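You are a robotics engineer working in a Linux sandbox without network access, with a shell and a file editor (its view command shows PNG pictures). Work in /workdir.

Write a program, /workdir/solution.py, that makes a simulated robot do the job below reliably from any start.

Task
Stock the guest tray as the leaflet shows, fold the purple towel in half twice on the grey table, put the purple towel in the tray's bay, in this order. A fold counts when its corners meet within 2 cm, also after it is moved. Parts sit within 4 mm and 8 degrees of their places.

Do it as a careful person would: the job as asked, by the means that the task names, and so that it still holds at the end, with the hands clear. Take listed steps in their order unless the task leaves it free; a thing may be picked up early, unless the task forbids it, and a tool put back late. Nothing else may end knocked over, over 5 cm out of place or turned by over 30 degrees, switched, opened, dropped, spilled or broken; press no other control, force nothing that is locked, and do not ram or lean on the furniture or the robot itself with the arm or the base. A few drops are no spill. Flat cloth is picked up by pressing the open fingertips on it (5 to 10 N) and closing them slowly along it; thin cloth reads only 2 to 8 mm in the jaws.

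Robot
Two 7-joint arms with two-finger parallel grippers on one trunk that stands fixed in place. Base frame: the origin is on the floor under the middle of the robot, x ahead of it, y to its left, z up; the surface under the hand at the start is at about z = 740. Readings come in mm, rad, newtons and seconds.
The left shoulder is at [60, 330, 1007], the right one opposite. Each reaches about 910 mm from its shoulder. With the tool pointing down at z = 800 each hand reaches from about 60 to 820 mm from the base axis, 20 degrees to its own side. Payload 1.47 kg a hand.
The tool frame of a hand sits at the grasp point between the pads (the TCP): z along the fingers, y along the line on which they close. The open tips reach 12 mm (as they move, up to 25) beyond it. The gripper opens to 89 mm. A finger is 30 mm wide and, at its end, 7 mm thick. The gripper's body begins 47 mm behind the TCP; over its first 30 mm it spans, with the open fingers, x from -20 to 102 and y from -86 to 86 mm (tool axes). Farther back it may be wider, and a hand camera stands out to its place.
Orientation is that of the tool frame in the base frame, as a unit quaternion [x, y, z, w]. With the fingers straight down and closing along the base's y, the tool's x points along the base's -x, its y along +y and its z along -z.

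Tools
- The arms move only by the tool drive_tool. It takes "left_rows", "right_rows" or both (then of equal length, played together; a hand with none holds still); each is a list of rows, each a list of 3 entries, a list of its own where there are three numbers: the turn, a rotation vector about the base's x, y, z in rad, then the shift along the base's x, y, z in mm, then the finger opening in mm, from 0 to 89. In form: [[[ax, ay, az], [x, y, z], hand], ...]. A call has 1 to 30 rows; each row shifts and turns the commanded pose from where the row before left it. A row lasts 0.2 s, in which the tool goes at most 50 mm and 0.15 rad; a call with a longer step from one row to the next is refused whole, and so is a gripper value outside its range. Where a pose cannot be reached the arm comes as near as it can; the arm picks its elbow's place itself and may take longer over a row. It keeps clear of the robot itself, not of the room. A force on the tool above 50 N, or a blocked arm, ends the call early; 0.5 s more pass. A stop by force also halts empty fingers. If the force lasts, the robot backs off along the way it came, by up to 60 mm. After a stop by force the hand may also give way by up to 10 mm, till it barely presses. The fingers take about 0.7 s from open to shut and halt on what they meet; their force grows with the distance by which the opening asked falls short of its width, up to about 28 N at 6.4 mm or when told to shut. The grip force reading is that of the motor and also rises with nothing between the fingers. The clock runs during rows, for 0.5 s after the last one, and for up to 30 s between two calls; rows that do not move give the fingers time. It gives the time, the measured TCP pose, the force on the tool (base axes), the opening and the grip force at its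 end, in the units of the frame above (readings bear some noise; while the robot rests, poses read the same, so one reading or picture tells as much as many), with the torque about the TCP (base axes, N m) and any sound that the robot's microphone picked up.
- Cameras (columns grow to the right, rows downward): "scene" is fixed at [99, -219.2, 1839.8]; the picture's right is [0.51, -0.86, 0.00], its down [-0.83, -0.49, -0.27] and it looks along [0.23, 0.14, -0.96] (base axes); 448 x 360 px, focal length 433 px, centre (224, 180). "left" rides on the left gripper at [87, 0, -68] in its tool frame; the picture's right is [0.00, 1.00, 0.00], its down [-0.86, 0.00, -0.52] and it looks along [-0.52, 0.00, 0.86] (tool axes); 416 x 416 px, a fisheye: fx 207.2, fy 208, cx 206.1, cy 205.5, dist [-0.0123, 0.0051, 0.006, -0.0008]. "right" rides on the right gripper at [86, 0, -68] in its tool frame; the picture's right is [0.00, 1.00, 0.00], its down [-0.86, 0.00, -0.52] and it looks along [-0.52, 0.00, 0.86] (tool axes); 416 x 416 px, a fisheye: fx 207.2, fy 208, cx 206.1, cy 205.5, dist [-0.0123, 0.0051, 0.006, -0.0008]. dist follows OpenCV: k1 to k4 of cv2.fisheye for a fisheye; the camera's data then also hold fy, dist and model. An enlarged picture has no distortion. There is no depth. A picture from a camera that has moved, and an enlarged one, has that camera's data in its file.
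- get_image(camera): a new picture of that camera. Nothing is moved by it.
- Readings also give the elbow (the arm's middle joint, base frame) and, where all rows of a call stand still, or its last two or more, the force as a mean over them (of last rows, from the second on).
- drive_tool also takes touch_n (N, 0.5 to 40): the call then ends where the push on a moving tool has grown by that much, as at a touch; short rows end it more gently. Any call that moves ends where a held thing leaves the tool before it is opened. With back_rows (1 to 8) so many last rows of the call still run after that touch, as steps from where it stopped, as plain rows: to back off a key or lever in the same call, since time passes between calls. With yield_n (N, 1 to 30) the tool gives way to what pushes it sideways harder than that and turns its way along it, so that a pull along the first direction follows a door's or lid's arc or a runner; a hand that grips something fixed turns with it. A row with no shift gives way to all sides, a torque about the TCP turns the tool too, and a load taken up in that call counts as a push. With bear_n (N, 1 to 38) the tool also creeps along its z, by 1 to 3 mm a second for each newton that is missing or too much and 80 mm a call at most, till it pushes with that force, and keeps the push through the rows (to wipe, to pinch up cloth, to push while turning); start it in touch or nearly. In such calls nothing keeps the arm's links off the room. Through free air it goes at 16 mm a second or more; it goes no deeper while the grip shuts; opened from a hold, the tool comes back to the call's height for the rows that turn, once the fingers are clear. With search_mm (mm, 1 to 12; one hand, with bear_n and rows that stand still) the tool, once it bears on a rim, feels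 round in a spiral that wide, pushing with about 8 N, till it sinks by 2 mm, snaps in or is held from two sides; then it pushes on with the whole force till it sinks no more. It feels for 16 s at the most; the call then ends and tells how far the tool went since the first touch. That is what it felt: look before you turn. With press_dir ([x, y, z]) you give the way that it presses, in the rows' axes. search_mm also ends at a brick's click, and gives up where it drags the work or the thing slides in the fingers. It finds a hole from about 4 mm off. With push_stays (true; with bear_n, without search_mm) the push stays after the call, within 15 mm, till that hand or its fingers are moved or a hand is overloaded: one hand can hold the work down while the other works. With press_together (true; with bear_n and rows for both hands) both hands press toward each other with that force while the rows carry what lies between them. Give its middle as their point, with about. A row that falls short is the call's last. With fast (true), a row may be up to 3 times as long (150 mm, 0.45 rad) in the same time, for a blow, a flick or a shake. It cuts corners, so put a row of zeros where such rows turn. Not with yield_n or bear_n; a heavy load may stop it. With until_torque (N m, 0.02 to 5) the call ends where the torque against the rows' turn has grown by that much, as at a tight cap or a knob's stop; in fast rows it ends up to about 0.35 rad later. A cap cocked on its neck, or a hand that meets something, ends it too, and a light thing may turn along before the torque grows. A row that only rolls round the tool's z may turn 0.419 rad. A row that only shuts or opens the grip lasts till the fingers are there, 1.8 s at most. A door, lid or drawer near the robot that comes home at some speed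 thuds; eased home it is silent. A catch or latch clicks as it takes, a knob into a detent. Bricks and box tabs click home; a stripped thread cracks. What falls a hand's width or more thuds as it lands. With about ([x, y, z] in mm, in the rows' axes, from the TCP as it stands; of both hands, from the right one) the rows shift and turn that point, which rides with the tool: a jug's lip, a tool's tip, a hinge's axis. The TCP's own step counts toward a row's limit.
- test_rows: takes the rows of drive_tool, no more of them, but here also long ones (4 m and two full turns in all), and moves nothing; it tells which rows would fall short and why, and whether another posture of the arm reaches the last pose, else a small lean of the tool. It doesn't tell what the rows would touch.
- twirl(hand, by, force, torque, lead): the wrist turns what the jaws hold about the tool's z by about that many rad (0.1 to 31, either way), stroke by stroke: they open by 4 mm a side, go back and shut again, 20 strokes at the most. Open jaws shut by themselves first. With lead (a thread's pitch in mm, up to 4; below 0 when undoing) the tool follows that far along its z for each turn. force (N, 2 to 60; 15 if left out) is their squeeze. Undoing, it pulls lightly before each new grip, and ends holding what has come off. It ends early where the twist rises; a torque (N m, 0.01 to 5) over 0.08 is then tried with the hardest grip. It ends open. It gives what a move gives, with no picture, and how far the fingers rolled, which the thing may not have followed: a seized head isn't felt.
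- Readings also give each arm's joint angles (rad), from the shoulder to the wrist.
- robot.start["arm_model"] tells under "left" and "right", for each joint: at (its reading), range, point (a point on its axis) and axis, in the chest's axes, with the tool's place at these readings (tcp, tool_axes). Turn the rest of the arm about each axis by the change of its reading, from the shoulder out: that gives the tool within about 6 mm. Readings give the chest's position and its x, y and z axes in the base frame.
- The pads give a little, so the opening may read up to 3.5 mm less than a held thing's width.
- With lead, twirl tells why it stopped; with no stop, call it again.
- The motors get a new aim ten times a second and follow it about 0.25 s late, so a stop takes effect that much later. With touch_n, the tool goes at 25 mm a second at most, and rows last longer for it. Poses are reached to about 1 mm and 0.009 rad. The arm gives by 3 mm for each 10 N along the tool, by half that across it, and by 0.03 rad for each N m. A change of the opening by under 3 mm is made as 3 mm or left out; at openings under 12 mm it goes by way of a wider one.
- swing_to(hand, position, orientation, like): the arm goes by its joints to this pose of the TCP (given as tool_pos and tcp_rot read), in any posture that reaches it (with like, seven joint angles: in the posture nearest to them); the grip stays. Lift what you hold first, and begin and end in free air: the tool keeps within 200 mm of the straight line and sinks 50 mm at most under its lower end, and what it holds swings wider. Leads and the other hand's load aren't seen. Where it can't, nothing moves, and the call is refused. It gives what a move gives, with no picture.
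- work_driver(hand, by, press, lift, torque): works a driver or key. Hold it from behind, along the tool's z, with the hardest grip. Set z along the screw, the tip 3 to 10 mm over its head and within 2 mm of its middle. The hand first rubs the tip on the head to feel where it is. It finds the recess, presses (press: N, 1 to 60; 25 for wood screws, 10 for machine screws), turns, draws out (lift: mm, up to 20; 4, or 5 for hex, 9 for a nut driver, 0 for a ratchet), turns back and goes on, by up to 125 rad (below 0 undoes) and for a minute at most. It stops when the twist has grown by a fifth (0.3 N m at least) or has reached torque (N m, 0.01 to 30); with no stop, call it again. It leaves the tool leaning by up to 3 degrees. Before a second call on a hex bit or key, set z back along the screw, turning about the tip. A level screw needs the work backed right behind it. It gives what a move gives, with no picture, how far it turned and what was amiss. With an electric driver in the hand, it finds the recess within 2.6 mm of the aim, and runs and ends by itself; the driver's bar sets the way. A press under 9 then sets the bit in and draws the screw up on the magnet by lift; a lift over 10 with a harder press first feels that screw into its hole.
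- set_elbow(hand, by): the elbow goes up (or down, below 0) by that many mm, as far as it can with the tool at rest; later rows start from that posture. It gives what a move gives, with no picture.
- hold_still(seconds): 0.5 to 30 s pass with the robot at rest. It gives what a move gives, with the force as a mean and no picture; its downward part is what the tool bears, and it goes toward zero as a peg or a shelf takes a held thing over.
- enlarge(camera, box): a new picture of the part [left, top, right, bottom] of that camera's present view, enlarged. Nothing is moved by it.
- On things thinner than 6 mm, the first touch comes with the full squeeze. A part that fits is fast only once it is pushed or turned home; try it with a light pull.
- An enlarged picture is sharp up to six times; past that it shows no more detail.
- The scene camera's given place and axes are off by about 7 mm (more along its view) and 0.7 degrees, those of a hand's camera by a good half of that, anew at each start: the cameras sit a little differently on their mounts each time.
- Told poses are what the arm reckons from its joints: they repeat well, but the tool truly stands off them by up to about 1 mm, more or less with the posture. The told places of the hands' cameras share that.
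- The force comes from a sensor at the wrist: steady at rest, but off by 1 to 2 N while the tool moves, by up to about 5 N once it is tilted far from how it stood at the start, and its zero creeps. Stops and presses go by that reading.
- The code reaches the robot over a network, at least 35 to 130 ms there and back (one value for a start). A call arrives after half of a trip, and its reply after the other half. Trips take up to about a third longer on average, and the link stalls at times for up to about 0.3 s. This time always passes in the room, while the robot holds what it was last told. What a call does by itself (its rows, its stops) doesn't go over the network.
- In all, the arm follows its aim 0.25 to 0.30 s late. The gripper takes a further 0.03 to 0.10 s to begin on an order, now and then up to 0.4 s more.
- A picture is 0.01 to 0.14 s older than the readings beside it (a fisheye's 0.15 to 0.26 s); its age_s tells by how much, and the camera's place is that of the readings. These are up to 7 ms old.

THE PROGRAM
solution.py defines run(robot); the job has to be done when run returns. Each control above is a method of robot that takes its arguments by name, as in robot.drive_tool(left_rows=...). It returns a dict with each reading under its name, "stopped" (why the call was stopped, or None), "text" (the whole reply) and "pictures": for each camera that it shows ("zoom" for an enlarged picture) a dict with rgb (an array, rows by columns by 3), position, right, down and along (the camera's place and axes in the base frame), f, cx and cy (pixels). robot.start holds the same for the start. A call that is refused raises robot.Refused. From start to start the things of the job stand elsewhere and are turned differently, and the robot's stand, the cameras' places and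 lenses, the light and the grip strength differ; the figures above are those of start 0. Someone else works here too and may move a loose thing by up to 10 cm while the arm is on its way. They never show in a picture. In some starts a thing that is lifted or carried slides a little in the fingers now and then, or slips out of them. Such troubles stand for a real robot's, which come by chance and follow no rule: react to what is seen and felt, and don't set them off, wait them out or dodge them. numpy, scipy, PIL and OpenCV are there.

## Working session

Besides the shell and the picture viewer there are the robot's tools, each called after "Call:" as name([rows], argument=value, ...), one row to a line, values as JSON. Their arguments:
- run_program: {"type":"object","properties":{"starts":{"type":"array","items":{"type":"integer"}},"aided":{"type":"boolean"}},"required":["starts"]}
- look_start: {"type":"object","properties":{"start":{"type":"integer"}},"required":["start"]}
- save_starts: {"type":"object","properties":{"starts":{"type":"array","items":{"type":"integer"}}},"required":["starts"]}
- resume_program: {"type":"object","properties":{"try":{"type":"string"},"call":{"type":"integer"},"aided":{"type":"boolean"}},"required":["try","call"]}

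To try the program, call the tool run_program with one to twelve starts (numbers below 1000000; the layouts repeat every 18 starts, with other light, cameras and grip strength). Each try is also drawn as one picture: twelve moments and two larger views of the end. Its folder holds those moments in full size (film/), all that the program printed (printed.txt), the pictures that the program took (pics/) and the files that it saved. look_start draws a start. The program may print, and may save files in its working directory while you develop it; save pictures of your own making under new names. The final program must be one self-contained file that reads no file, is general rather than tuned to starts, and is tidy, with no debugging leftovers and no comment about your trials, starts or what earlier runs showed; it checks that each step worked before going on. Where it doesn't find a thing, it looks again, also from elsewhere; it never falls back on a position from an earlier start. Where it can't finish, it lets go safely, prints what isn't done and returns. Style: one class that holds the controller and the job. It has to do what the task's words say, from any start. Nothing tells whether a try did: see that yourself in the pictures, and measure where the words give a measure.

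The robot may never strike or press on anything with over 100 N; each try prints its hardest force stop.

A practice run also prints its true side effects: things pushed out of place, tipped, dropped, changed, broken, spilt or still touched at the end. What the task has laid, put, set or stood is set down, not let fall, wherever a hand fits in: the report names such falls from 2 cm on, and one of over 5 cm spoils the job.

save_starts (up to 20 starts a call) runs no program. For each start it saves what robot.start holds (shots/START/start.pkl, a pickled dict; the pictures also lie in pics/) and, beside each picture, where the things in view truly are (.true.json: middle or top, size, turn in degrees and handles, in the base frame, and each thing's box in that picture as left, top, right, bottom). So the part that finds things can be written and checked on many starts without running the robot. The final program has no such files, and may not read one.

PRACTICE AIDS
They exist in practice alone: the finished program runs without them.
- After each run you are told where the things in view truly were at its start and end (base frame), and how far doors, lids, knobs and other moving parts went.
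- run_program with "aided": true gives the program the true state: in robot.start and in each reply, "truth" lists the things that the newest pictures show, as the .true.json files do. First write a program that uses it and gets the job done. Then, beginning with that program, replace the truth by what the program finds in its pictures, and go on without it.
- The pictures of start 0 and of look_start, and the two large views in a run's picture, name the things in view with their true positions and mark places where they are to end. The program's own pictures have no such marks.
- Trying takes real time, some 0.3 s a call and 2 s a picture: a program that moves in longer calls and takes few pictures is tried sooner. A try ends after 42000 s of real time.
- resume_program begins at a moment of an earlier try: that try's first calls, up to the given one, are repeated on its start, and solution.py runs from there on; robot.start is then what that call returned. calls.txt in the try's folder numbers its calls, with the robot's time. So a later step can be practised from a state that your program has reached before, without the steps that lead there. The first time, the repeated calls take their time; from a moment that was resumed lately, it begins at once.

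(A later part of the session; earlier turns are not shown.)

Call:
run_program(starts=[37,39,41,42,43,44,45,46,48,49,50,52], aided=true)

```text
start 37: the program ran to its end; ended at 686 s after 411 calls; force stops 0; side effects: none; picture: runs/063_start37/film.png
truly, at the start (base frame, mm): bamboo guest tray middle [473.0, -526.0, 752.0], turned 17.0 degrees; white soap dish middle [354.0, 349.0, 758.0], turned 50.0 degrees; bamboo soap rack middle [444.0, 246.0, 753.0], turned -93.0 degrees; orange guest soap middle [375.0, 219.0, 762.0], turned -3.0 degrees; blue tooth mug middle [401.0, 135.0, 790.0], turned -139.0 degrees; green guest bottle middle [319.0, 114.0, 790.0], turned 174.0 degrees; pink guest bottle middle [359.0, 66.0, 790.0], turned 172.0 degrees; yellow guest bottle middle [480.0, 401.0, 754.0], turned -3.0 degrees; purple towel middle [492.0, -101.0, 743.0], its own corners [[322.0, 28.0, 743.0], [315.0, -220.0, 743.0], [658.0, -226.0, 743.0], [666.0, 15.0, 756.0]], 100% lying open; grey table top [695.0, -120.0, 740.0], turned -90.0 degrees; tray's bay top [421.0, -542.0, 747.0], turned 17.0 degrees; guest tray leaflet middle [760.0, -170.0, 873.0], turned -90.0 degrees; toiletries board middle [395.0, 214.0, 744.0], turned -93.0 degrees
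truly, at the end (base frame, mm): bamboo guest tray middle [473.0, -526.0, 752.0], turned 17.0 degrees; white soap dish middle [582.0, -582.0, 768.0], turned 17.0 degrees; bamboo soap rack middle [582.0, -582.0, 767.0], turned -163.0 degrees; orange guest soap middle [581.0, -581.0, 785.0], turned -163.0 degrees; blue tooth mug middle [559.0, -505.0, 788.0], turned 159.0 degrees; green guest bottle middle [504.0, -452.0, 788.0], turned 91.0 degrees; pink guest bottle middle [526.0, -403.0, 788.0], turned 84.0 degrees; yellow guest bottle middle [573.0, -430.0, 788.0], turned 142.0 degrees; purple towel middle [418.0, -535.0, 761.0], its own corners [[450.0, -450.0, 750.0], [445.0, -447.0, 774.0], [461.0, -447.0, 759.0], [457.0, -445.0, 754.0]], 27% lying open; grey table top [695.0, -120.0, 740.0], turned -90.0 degrees; tray's bay top [421.0, -542.0, 747.0], turned 17.0 degrees; toiletries board middle [395.0, 213.0, 744.0], turned -93.0 degrees

start 39: the program ran to its end; ended at 646 s after 371 calls; force stops 0; side effects: none; picture: runs/063_start39/film.png
truly, at the start (base frame, mm): bamboo guest tray middle [410.0, -400.0, 752.0], turned 61.0 degrees; white soap dish middle [412.0, 488.0, 758.0], turned 86.0 degrees; bamboo soap rack middle [403.0, 376.0, 753.0], turned -84.0 degrees; orange guest soap middle [320.0, 336.0, 762.0], turned 154.0 degrees; blue tooth mug middle [410.0, 281.0, 790.0], turned -84.0 degrees; green guest bottle middle [295.0, 434.0, 790.0], turned 158.0 degrees; pink guest bottle middle [343.0, 239.0, 790.0], turned 56.0 degrees; yellow guest bottle middle [440.0, 211.0, 790.0], turned -11.0 degrees; purple towel middle [443.0, 58.0, 744.0], its own corners [[267.0, 177.0, 751.0], [273.0, -70.0, 743.0],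 [614.0, -57.0, 752.0], [612.0, 184.0, 750.0]], 100% lying open; grey table top [645.0, 30.0, 740.0], turned -90.0 degrees; tray's bay top [383.0, -447.0, 747.0], turned 61.0 degrees; toiletries board middle [359.0, 336.0, 744.0], turned -84.0 degrees; guest tray leaflet middle [710.0, -20.0, 873.0], turned -90.0 degrees
truly, at the end (base frame, mm): bamboo guest tray middle [410.0, -400.0, 752.0], turned 61.0 degrees; white soap dish middle [527.0, -364.0, 768.0], turned 61.0 degrees; bamboo soap rack middle [527.0, -365.0, 767.0], turned -119.0 degrees; orange guest soap middle [528.0, -364.0, 785.0], turned 62.0 degrees; blue tooth mug middle [457.0, -325.0, 788.0], turned -78.0 degrees; green guest bottle middle [382.0, -324.0, 788.0], turned 56.0 degrees; pink guest bottle middle [363.0, -274.0, 788.0], turned -2.0 degrees; yellow guest bottle middle [415.0, -263.0, 788.0], turned -53.0 degrees; purple towel middle [373.0, -446.0, 761.0], its own corners [[340.0, -361.0, 750.0], [340.0, -358.0, 775.0], [349.0, -350.0, 758.0], [348.0, -353.0, 753.0]], 27% lying open; grey table top [645.0, 30.0, 740.0], turned -90.0 degrees; tray's bay top [383.0, -447.0, 747.0], turned 61.0 degrees; toiletries board middle [359.0, 336.0, 744.0], turned -84.0 degrees

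start 41: the program ran to its end; ended at 553 s after 371 calls; force stops 0; side effects: pressed on wall north with the arm or base; picture: runs/063_start41/film.png
truly, at the start (base frame, mm): bamboo guest tray middle [490.0, -386.0, 752.0], turned -174.0 degrees; white soap dish middle [343.0, 423.0, 758.0], turned -40.0 degrees; bamboo soap rack middle [352.0, 227.0, 753.0], turned 136.0 degrees; orange guest soap middle [305.0, 338.0, 760.0], turned -6.0 degrees; blue tooth mug middle [482.0, 390.0, 790.0], turned 20.0 degrees; green guest bottle middle [389.0, 330.0, 790.0], turned 67.0 degrees; pink guest bottle middle [470.0, 508.0, 754.0], turned 180.0 degrees; yellow guest bottle middle [367.0, 98.0, 758.0], turned -179.0 degrees; purple towel middle [500.0, -7.0, 744.0], its own corners [[326.0, 116.0, 743.0], [327.0, -131.0, 743.0], [666.0, -126.0, 756.0], [667.0, 115.0, 759.0]], 100% lying open; grey table top [695.0, -20.0, 740.0], turned -90.0 degrees; tray's bay top [544.0, -380.0, 747.0], turned -174.0 degrees; toiletries board middle [400.0, 310.0, 744.0], turned -90.0 degrees; guest tray leaflet middle [760.0, -70.0, 873.0], turned -90.0 degrees
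truly, at the end (base frame, mm): bamboo guest tray middle [490.0, -386.0, 752.0], turned -174.0 degrees; white soap dish middle [395.0, -310.0, 768.0], turned -174.0 degrees; bamboo soap rack middle [395.0, -310.0, 767.0], turned 6.0 degrees; orange guest soap middle [305.0, 338.0, 760.0], turned -6.0 degrees; blue tooth mug middle [482.0, 390.0, 790.0], turned 20.0 degrees; green guest bottle middle [389.0, 330.0, 790.0], turned 67.0 degrees; pink guest bottle middle [470.0, 508.0, 754.0], turned 180.0 degrees; yellow guest bottle middle [374.0, 109.0, 758.0], turned 144.0 degrees; purple towel middle [500.0, -7.0, 744.0], its own corners [[332.0, 119.0, 743.0], [326.0, -129.0, 743.0], [666.0, -126.0, 756.0], [667.0, 115.0, 759.0]], 100% lying open; grey table top [695.0, -20.0, 740.0], turned -90.0 degrees; tray's bay top [544.0, -381.0, 747.0], turned -174.0 degrees; toiletries board middle [400.0, 310.0, 744.0], turned -90.0 degrees
Not done: stock the tray, fold the towel, put the towel in the bay (the soap is not in its place: stopped in row 4 (left hand): the arm was blocked (forearm on something outside); the commanded pose is now the measured one).
The left hand is not parked (stopped in row 2 (left hand): the arm was blocked (forearm on something outside); the commanded pose is now the measured one).

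start 42: the program ran to its end; ended at 718 s after 448 calls; force stops 0; side effects: pressed on wall north with the arm or base; picture: runs/063_start42/film.png
truly, at the start (base frame, mm): bamboo guest tray middle [457.0, -470.0, 752.0], turned -85.0 degrees; white soap dish middle [419.0, 293.0, 758.0], turned -161.0 degrees; bamboo soap rack middle [309.0, 304.0, 750.0], turned -78.0 degrees; orange guest soap middle [355.0, 185.0, 762.0], turned 0.0 degrees; blue tooth mug middle [463.0, 112.0, 790.0], turned -104.0 degrees; green guest bottle middle [346.0, 83.0, 790.0], turned -167.0 degrees; pink guest bottle middle [371.0, 11.0, 790.0], turned -77.0 degrees; yellow guest bottle middle [430.0, -54.0, 758.0], turned 0.0 degrees; purple towel middle [466.0, -153.0, 743.0], its own corners [[302.0, -15.0, 743.0], [283.0, -262.0, 743.0], [625.0, -286.0, 743.0], [649.0, -46.0, 744.0]], 100% lying open; grey table top [695.0, -170.0, 740.0], turned -90.0 degrees; tray's bay top [453.0, -415.0, 747.0], turned -85.0 degrees; toiletries board middle [400.0, 160.0, 744.0], turned -90.0 degrees; guest tray leaflet middle [760.0, -220.0, 873.0], turned -90.0 degrees
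truly, at the end (base frame, mm): bamboo guest tray middle [457.0, -470.0, 752.0], turned -85.0 degrees; white soap dish middle [378.0, -565.0, 768.0], turned 95.0 degrees; bamboo soap rack middle [377.0, -564.0, 767.0], turned 97.0 degrees; orange guest soap middle [380.0, -564.0, 785.0], turned -86.0 degrees; blue tooth mug middle [460.0, -557.0, 788.0], turned -177.0 degrees; green guest bottle middle [523.0, -516.0, 788.0], turned 120.0 degrees; pink guest bottle middle [566.0, -549.0, 788.0], turned -140.0 degrees; yellow guest bottle middle [529.0, -587.0, 788.0], turned -83.0 degrees; purple towel middle [458.0, -413.0, 762.0], its own corners [[531.0, -460.0, 750.0], [540.0, -455.0, 776.0], [537.0, -471.0, 758.0], [539.0, -469.0, 753.0]], 27% lying open; grey table top [695.0, -170.0, 740.0], turned -90.0 degrees; tray's bay top [453.0, -415.0, 747.0], turned -85.0 degrees; toiletries board middle [400.0, 160.0, 744.0], turned -90.0 degrees

start 43: the program ran to its end; ended at 690 s after 403 calls; force stops 0; side effects: none; picture: runs/063_start43/film.png
truly, at the start (base frame, mm): bamboo guest tray middle [421.0, -399.0, 752.0], turned 83.0 degrees; white soap dish middle [412.0, 462.0, 757.0], turned 143.0 degrees; bamboo soap rack middle [432.0, 352.0, 753.0], turned 112.0 degrees; orange guest soap middle [315.0, 331.0, 762.0], turned 0.0 degrees; blue tooth mug middle [406.0, 247.0, 790.0], turned -90.0 degrees; green guest bottle middle [255.0, 388.0, 781.0], turned 140.0 degrees; pink guest bottle middle [334.0, 211.0, 790.0], turned 12.0 degrees; yellow guest bottle middle [399.0, 89.0, 758.0], turned -175.0 degrees; purple towel middle [406.0, 30.0, 744.0], its own corners [[262.0, 184.0, 751.0], [212.0, -58.0, 742.0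], [550.0, -120.0, 743.0], [599.0, 117.0, 744.0]], 100% lying open; grey table top [645.0, -20.0, 740.0], turned -90.0 degrees; tray's bay top [414.0, -453.0, 747.0], turned 83.0 degrees; toiletries board middle [360.0, 306.0, 744.0], turned -90.0 degrees; guest tray leaflet middle [710.0, -70.0, 873.0], turned -90.0 degrees
truly, at the end (base frame, mm): bamboo guest tray middle [421.0, -399.0, 752.0], turned 83.0 degrees; white soap dish middle [516.0, -322.0, 768.0], turned 83.0 degrees; bamboo soap rack middle [514.0, -321.0, 767.0], turned -96.0 degrees; orange guest soap middle [516.0, -321.0, 785.0], turned -96.0 degrees; blue tooth mug middle [436.0, -312.0, 788.0], turned -150.0 degrees; green guest bottle middle [366.0, -340.0, 788.0], turned 38.0 degrees; pink guest bottle middle [330.0, -301.0, 788.0], turned -41.0 degrees; yellow guest bottle middle [374.0, -269.0, 788.0], turned 144.0 degrees; purple towel middle [408.0, -454.0, 761.0], its own corners [[344.0, -390.0, 750.0], [344.0, -389.0, 772.0], [350.0, -379.0, 758.0], [343.0, -381.0, 754.0]], 27% lying open; grey table top [645.0, -20.0, 740.0], turned -90.0 degrees; tray's bay top [414.0, -453.0, 747.0], turned 83.0 degrees; toiletries board middle [360.0, 306.0, 744.0], turned -90.0 degrees

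start 44: the program ran to its end; ended at 648 s after 383 calls; force stops 0; side effects: none; picture: runs/063_start44/film.png
truly, at the start (base frame, mm): bamboo guest tray middle [472.0, -346.0, 752.0], turned 112.0 degrees; white soap dish middle [387.0, 452.0, 758.0], turned -107.0 degrees; bamboo soap rack middle [448.0, 345.0, 753.0], turned -90.0 degrees; orange guest soap middle [307.0, 332.0, 760.0], turned -1.0 degrees; blue tooth mug middle [445.0, 250.0, 790.0], turned -90.0 degrees; green guest bottle middle [531.0, 173.0, 754.0], turned 92.0 degrees; pink guest bottle middle [362.0, 268.0, 790.0], turned -133.0 degrees; yellow guest bottle middle [440.0, 180.0, 790.0], turned 0.0 degrees; purple towel middle [499.0, -6.0, 744.0], its own corners [[326.0, 119.0, 743.0], [325.0, -129.0, 743.0], [665.0, -127.0, 754.0], [668.0, 114.0, 760.0]], 100% lying open; grey table top [695.0, -20.0, 740.0], turned -90.0 degrees; tray's bay top [492.0, -397.0, 747.0], turned 112.0 degrees; toiletries board middle [400.0, 310.0, 744.0], turned -90.0 degrees; guest tray leaflet middle [760.0, -70.0, 873.0], turned -90.0 degrees
truly, at the end (base frame, mm): bamboo guest tray middle [472.0, -346.0, 752.0], turned 112.0 degrees; white soap dish middle [518.0, -234.0, 768.0], turned 112.0 degrees; bamboo soap rack middle [517.0, -232.0, 767.0], turned 111.0 degrees; orange guest soap middle [518.0, -234.0, 785.0], turned -69.0 degrees; blue tooth mug middle [444.0, -263.0, 788.0], turned -94.0 degrees; green guest bottle middle [396.0, -322.0, 788.0], turned -24.0 degrees; pink guest bottle middle [344.0, -304.0, 788.0], turned 162.0 degrees; yellow guest bottle middle [367.0, -256.0, 788.0], turned -43.0 degrees; purple towel middle [483.0, -396.0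, 760.0], its own corners [[395.0, -376.0, 750.0], [392.0, -382.0, 775.0], [391.0, -368.0, 760.0], [389.0, -370.0, 754.0]], 27% lying open; grey table top [695.0, -20.0, 740.0], turned -90.0 degrees; tray's bay top [492.0, -397.0, 747.0], turned 112.0 degrees; toiletries board middle [400.0, 310.0, 744.0], turned -90.0 degrees

start 45: the program ran to its end; ended at 653 s after 389 calls; force stops 0; side effects: none; picture: runs/063_start45/film.png
truly, at the start (base frame, mm): bamboo guest tray middle [474.0, -427.0, 752.0], turned -167.0 degrees; white soap dish middle [362.0, 419.0, 756.0], turned -152.0 degrees; bamboo soap rack middle [448.0, 295.0, 753.0], turned -90.0 degrees; orange guest soap middle [324.0, 279.0, 762.0], turned -144.0 degrees; blue tooth mug middle [445.0, 200.0, 790.0], turned -90.0 degrees; green guest bottle middle [412.0, 34.0, 758.0], turned -178.0 degrees; pink guest bottle middle [526.0, 362.0, 754.0], turned -90.0 degrees; yellow guest bottle middle [460.0, 116.0, 795.0], turned 76.0 degrees; purple towel middle [474.0, 0.0, 744.0], its own corners [[321.0, 145.0, 753.0], [286.0, -99.0, 743.0], [625.0, -142.0, 743.0], [659.0, 97.0, 744.0]], 100% lying open; grey table top [695.0, -70.0, 740.0], turned -90.0 degrees; tray's bay top [527.0, -415.0, 747.0], turned -167.0 degrees; toiletries board middle [400.0, 260.0, 744.0], turned -90.0 degrees; guest tray leaflet middle [760.0, -120.0, 873.0], turned -90.0 degrees
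truly, at the end (base frame, mm): bamboo guest tray middle [474.0, -427.0, 752.0], turned -167.0 degrees; white soap dish middle [370.0, -363.0, 768.0], turned -167.0 degrees; bamboo soap rack middle [370.0, -364.0, 767.0], turned -167.0 degrees; orange guest soap middle [370.0, -364.0, 785.0], turned -167.0 degrees; blue tooth mug middle [389.0, -442.0, 788.0], turned -156.0 degrees; green guest bottle middle [438.0, -499.0, 788.0], turned 128.0 degrees; pink guest bottle middle [412.0, -546.0, 788.0], turned -1.0 degrees; yellow guest bottle middle [369.0, -515.0, 788.0], turned -10.0 degrees; purple towel middle [523.0, -408.0, 762.0], its own corners [[564.0, -327.0, 750.0], [556.0, -321.0, 772.0], [573.0, -324.0, 759.0], [572.0, -327.0, 754.0]], 27% lying open; grey table top [695.0, -70.0, 740.0], turned -90.0 degrees; tray's bay top [527.0, -415.0, 747.0], turned -167.0 degrees; toiletries board middle [400.0, 260.0, 744.0], turned -90.0 degrees

start 46: the program ran to its end; ended at 600 s after 346 calls; force stops 0; side effects: none; picture: runs/063_start46/film.png
truly, at the start (base frame, mm): bamboo guest tray middle [416.0, -436.0, 752.0], turned 75.0 degrees; white soap dish middle [344.0, 412.0, 758.0], turned -80.0 degrees; bamboo soap rack middle [437.0, 260.0, 750.0], turned -82.0 degrees; orange guest soap middle [324.0, 309.0, 762.0], turned -34.0 degrees; blue tooth mug middle [384.0, 145.0, 790.0], turned -79.0 degrees; green guest bottle middle [327.0, 207.0, 790.0], turned 3.0 degrees; pink guest bottle middle [409.0, 363.0, 790.0], turned -84.0 degrees; yellow guest bottle middle [288.0, 143.0, 790.0], turned 59.0 degrees; purple towel middle [436.0, -33.0, 744.0], its own corners [[269.0, 100.0, 743.0], [257.0, -147.0,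 743.0], [598.0, -162.0, 749.0], [613.0, 79.0, 756.0]], 100% lying open; grey table top [645.0, -70.0, 740.0], turned -90.0 degrees; tray's bay top [402.0, -489.0, 747.0], turned 75.0 degrees; toiletries board middle [350.0, 260.0, 744.0], turned -90.0 degrees; guest tray leaflet middle [695.0, -173.0, 873.0], turned -90.0 degrees
truly, at the end (base frame, mm): bamboo guest tray middle [416.0, -436.0, 752.0], turned 75.0 degrees; white soap dish middle [522.0, -375.0, 768.0], turned -106.0 degrees; bamboo soap rack middle [523.0, -375.0, 767.0], turned -105.0 degrees; orange guest soap middle [522.0, -376.0, 785.0], turned -106.0 degrees; blue tooth mug middle [445.0, -353.0, 788.0], turned -134.0 degrees; green guest bottle middle [371.0, -370.0, 788.0], turned -111.0 degrees; pink guest bottle middle [342.0, -326.0, 788.0], turned -98.0 degrees; yellow guest bottle middle [389.0, -301.0, 788.0], turned -5.0 degrees; purple towel middle [393.0, -494.0, 763.0], its own corners [[336.0, -426.0, 750.0], [331.0, -422.0, 772.0], [344.0, -410.0, 753.0], [337.0, -423.0, 755.0]], 26% lying open; grey table top [645.0, -70.0, 740.0], turned -90.0 degrees; tray's bay top [402.0, -489.0, 747.0], turned 75.0 degrees; toiletries board middle [350.0, 260.0, 744.0], turned -90.0 degrees

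start 48: the program ran to its end; ended at 699 s after 389 calls; force stops 0; side effects: none; picture: runs/063_start48/film.png
truly, at the start (base frame, mm): bamboo guest tray middle [409.0, -391.0, 752.0], turned -85.0 degrees; white soap dish middle [305.0, 396.0, 758.0], turned 70.0 degrees; bamboo soap rack middle [406.0, 278.0, 753.0], turned -92.0 degrees; orange guest soap middle [279.0, 142.0, 762.0], turned -169.0 degrees; blue tooth mug middle [399.0, 184.0, 790.0], turned -92.0 degrees; green guest bottle middle [279.0, 231.0, 790.0], turned -77.0 degrees; pink guest bottle middle [361.0, 118.0, 790.0], turned 56.0 degrees; yellow guest bottle middle [410.0, 435.0, 754.0], turned -5.0 degrees; purple towel middle [439.0, -49.0, 743.0], its own corners [[266.0, 75.0, 743.0], [266.0, -173.0, 743.0], [608.0, -169.0, 743.0], [612.0, 72.0, 749.0]], 100% lying open; grey table top [645.0, -70.0, 740.0], turned -90.0 degrees; tray's bay top [404.0, -337.0, 747.0], turned -85.0 degrees; guest tray leaflet middle [710.0, -120.0, 873.0], turned -90.0 degrees; toiletries board middle [357.0, 245.0, 744.0], turned -92.0 degrees
truly, at the end (base frame, mm): bamboo guest tray middle [409.0, -391.0, 752.0], turned -85.0 degrees; white soap dish middle [330.0, -487.0, 768.0], turned -85.0 degrees; bamboo soap rack middle [332.0, -486.0, 767.0], turned 96.0 degrees; orange guest soap middle [332.0, -488.0, 785.0], turned -85.0 degrees; blue tooth mug middle [412.0, -480.0, 788.0], turned -178.0 degrees; green guest bottle middle [475.0, -439.0, 788.0], turned -152.0 degrees; pink guest bottle middle [518.0, -469.0, 788.0], turned -23.0 degrees; yellow guest bottle middle [481.0, -507.0, 788.0], turned -20.0 degrees; purple towel middle [412.0, -330.0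, 761.0], its own corners [[484.0, -385.0, 750.0], [488.0, -382.0, 772.0], [481.0, -397.0, 760.0], [482.0, -394.0, 754.0]], 27% lying open; grey table top [645.0, -70.0, 740.0], turned -90.0 degrees; tray's bay top [404.0, -337.0, 747.0], turned -85.0 degrees; toiletries board middle [357.0, 245.0, 744.0], turned -92.0 degrees

start 49: the program ran to its end; ended at 628 s after 372 calls; force stops 0; side effects: none; picture: runs/063_start49/film.png
truly, at the start (base frame, mm): bamboo guest tray middle [399.0, -321.0, 752.0], turned 96.0 degrees; white soap dish middle [332.0, 475.0, 758.0], turned 3.0 degrees; bamboo soap rack middle [429.0, 415.0, 753.0], turned -178.0 degrees; orange guest soap middle [266.0, 397.0, 761.0], turned 0.0 degrees; blue tooth mug middle [406.0, 307.0, 790.0], turned -87.0 degrees; green guest bottle middle [488.0, 526.0, 754.0], turned 99.0 degrees; pink guest bottle middle [326.0, 275.0, 790.0], turned 137.0 degrees; yellow guest bottle middle [289.0, 220.0, 790.0], turned 34.0 degrees; purple towel middle [451.0, 50.0, 744.0], its own corners [[276.0, 173.0, 743.0], [279.0, -75.0, 743.0], [617.0, -68.0, 757.0], [618.0, 173.0, 760.0]], 100% lying open; grey table top [645.0, 30.0, 740.0], turned -90.0 degrees; tray's bay top [405.0, -375.0, 747.0], turned 96.0 degrees; toiletries board middle [358.0, 364.0, 744.0], turned -87.0 degrees; guest tray leaflet middle [710.0, -20.0, 873.0], turned -90.0 degrees
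truly, at the end (base frame, mm): bamboo guest tray middle [399.0, -321.0, 752.0], turned 96.0 degrees; white soap dish middle [474.0, -224.0, 768.0], turned -83.0 degrees; bamboo soap rack middle [474.0, -224.0, 767.0], turned 97.0 degrees; orange guest soap middle [475.0, -224.0, 785.0], turned -84.0 degrees; blue tooth mug middle [394.0, -234.0, 788.0], turned 165.0 degrees; green guest bottle middle [332.0, -276.0, 788.0], turned -53.0 degrees; pink guest bottle middle [288.0, -245.0, 788.0], turned 98.0 degrees; yellow guest bottle middle [324.0, -206.0, 788.0], turned -5.0 degrees; purple towel middle [413.0, -366.0, 762.0], its own corners [[489.0, -416.0, 750.0], [492.0, -414.0, 772.0], [485.0, -429.0, 754.0], [483.0, -425.0, 750.0]], 26% lying open; grey table top [645.0, 30.0, 740.0], turned -90.0 degrees; tray's bay top [405.0, -375.0, 747.0], turned 96.0 degrees; toiletries board middle [358.0, 364.0, 744.0], turned -87.0 degrees

start 50: the program ran to its end; ended at 622 s after 358 calls; force stops 0; side effects: none; picture: runs/063_start50/film.png
truly, at the start (base frame, mm): bamboo guest tray middle [429.0, -344.0, 752.0], turned -104.0 degrees; white soap dish middle [301.0, 403.0, 758.0], turned -65.0 degrees; bamboo soap rack middle [439.0, 322.0, 750.0], turned -93.0 degrees; orange guest soap middle [351.0, 281.0, 762.0], turned 32.0 degrees; blue tooth mug middle [395.0, 200.0, 790.0], turned -90.0 degrees; green guest bottle middle [335.0, 204.0, 790.0], turned -14.0 degrees; pink guest bottle middle [381.0, 125.0, 790.0], turned -70.0 degrees; yellow guest bottle middle [482.0, 122.0, 754.0], turned 90.0 degrees; purple towel middle [438.0, -35.0, 743.0], its own corners [[271.0, 98.0, 743.0], [259.0, -150.0, 743.0], [602.0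, -163.0, 743.0], [616.0, 77.0, 753.0]], 100% lying open; grey table top [645.0, -70.0, 740.0], turned -90.0 degrees; tray's bay top [442.0, -291.0, 747.0], turned -104.0 degrees; toiletries board middle [350.0, 260.0, 744.0], turned -90.0 degrees; guest tray leaflet middle [711.0, -104.0, 873.0], turned -90.0 degrees
truly, at the end (base frame, mm): bamboo guest tray middle [429.0, -344.0, 752.0], turned -104.0 degrees; white soap dish middle [324.0, -407.0, 768.0], turned -104.0 degrees; bamboo soap rack middle [325.0, -408.0, 767.0], turned 77.0 degrees; orange guest soap middle [324.0, -408.0, 785.0], turned -104.0 degrees; blue tooth mug middle [404.0, -428.0, 788.0], turned -163.0 degrees; green guest bottle middle [476.0, -410.0, 788.0], turned -76.0 degrees; pink guest bottle middle [507.0, -453.0, 788.0], turned -133.0 degrees; yellow guest bottle middle [460.0, -478.0, 788.0], turned -38.0 degrees; purple towel middle [437.0, -287.0, 761.0], its own corners [[379.0, -221.0, 750.0], [372.0, -223.0, 773.0], [376.0, -210.0, 759.0], [376.0, -211.0, 753.0]], 27% lying open; grey table top [645.0, -70.0, 740.0], turned -90.0 degrees; tray's bay top [442.0, -291.0, 747.0], turned -104.0 degrees; toiletries board middle [350.0, 260.0, 744.0], turned -90.0 degrees

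start 52: the program ran to its end; ended at 644 s after 371 calls; force stops 1, the hardest at 50 N; side effects: none; picture: runs/063_start52/film.png
truly, at the start (base frame, mm): bamboo guest tray middle [412.0, -402.0, 752.0], turned 116.0 degrees; white soap dish middle [299.0, 392.0, 758.0], turned -138.0 degrees; bamboo soap rack middle [440.0, 284.0, 753.0], turned -28.0 degrees; orange guest soap middle [304.0, 282.0, 762.0], turned -100.0 degrees; blue tooth mug middle [427.0, 402.0, 790.0], turned -121.0 degrees; green guest bottle middle [289.0, 112.0, 790.0], turned -73.0 degrees; pink guest bottle middle [342.0, 199.0, 790.0], turned 121.0 degrees; yellow guest bottle middle [395.0, 113.0, 790.0], turned -45.0 degrees; purple towel middle [443.0, -35.0, 743.0], its own corners [[274.0, 96.0, 743.0], [265.0, -152.0, 743.0], [607.0, -162.0, 743.0], [617.0, 79.0, 758.0]], 100% lying open; grey table top [645.0, -70.0, 740.0], turned -90.0 degrees; tray's bay top [436.0, -451.0, 747.0], turned 116.0 degrees; toiletries board middle [372.0, 258.0, 744.0], turned -90.0 degrees; guest tray leaflet middle [710.0, -120.0, 873.0], turned -90.0 degrees
truly, at the end (base frame, mm): bamboo guest tray middle [412.0, -402.0, 752.0], turned 116.0 degrees; white soap dish middle [450.0, -286.0, 768.0], turned 116.0 degrees; bamboo soap rack middle [450.0, -285.0, 767.0], turned -65.0 degrees; orange guest soap middle [451.0, -288.0, 785.0], turned 115.0 degrees; blue tooth mug middle [379.0, -320.0, 788.0], turned 145.0 degrees; green guest bottle middle [333.0, -383.0, 788.0], turned -144.0 degrees; pink guest bottle middle [282.0, -368.0, 788.0], turned 46.0 degrees; yellow guest bottle middle [303.0, -318.0, 788.0], turned -87.0 degrees; purple towel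 middle [443.0, -440.0, 762.0], its own corners [[530.0, -459.0, 750.0], [533.0, -460.0, 775.0], [535.0, -477.0, 757.0], [534.0, -469.0, 753.0]], 27% lying open; grey table top [645.0, -70.0, 740.0], turned -90.0 degrees; tray's bay top [436.0, -451.0, 747.0], turned 116.0 degrees; toiletries board middle [372.0, 258.0, 744.0], turned -90.0 degrees
```

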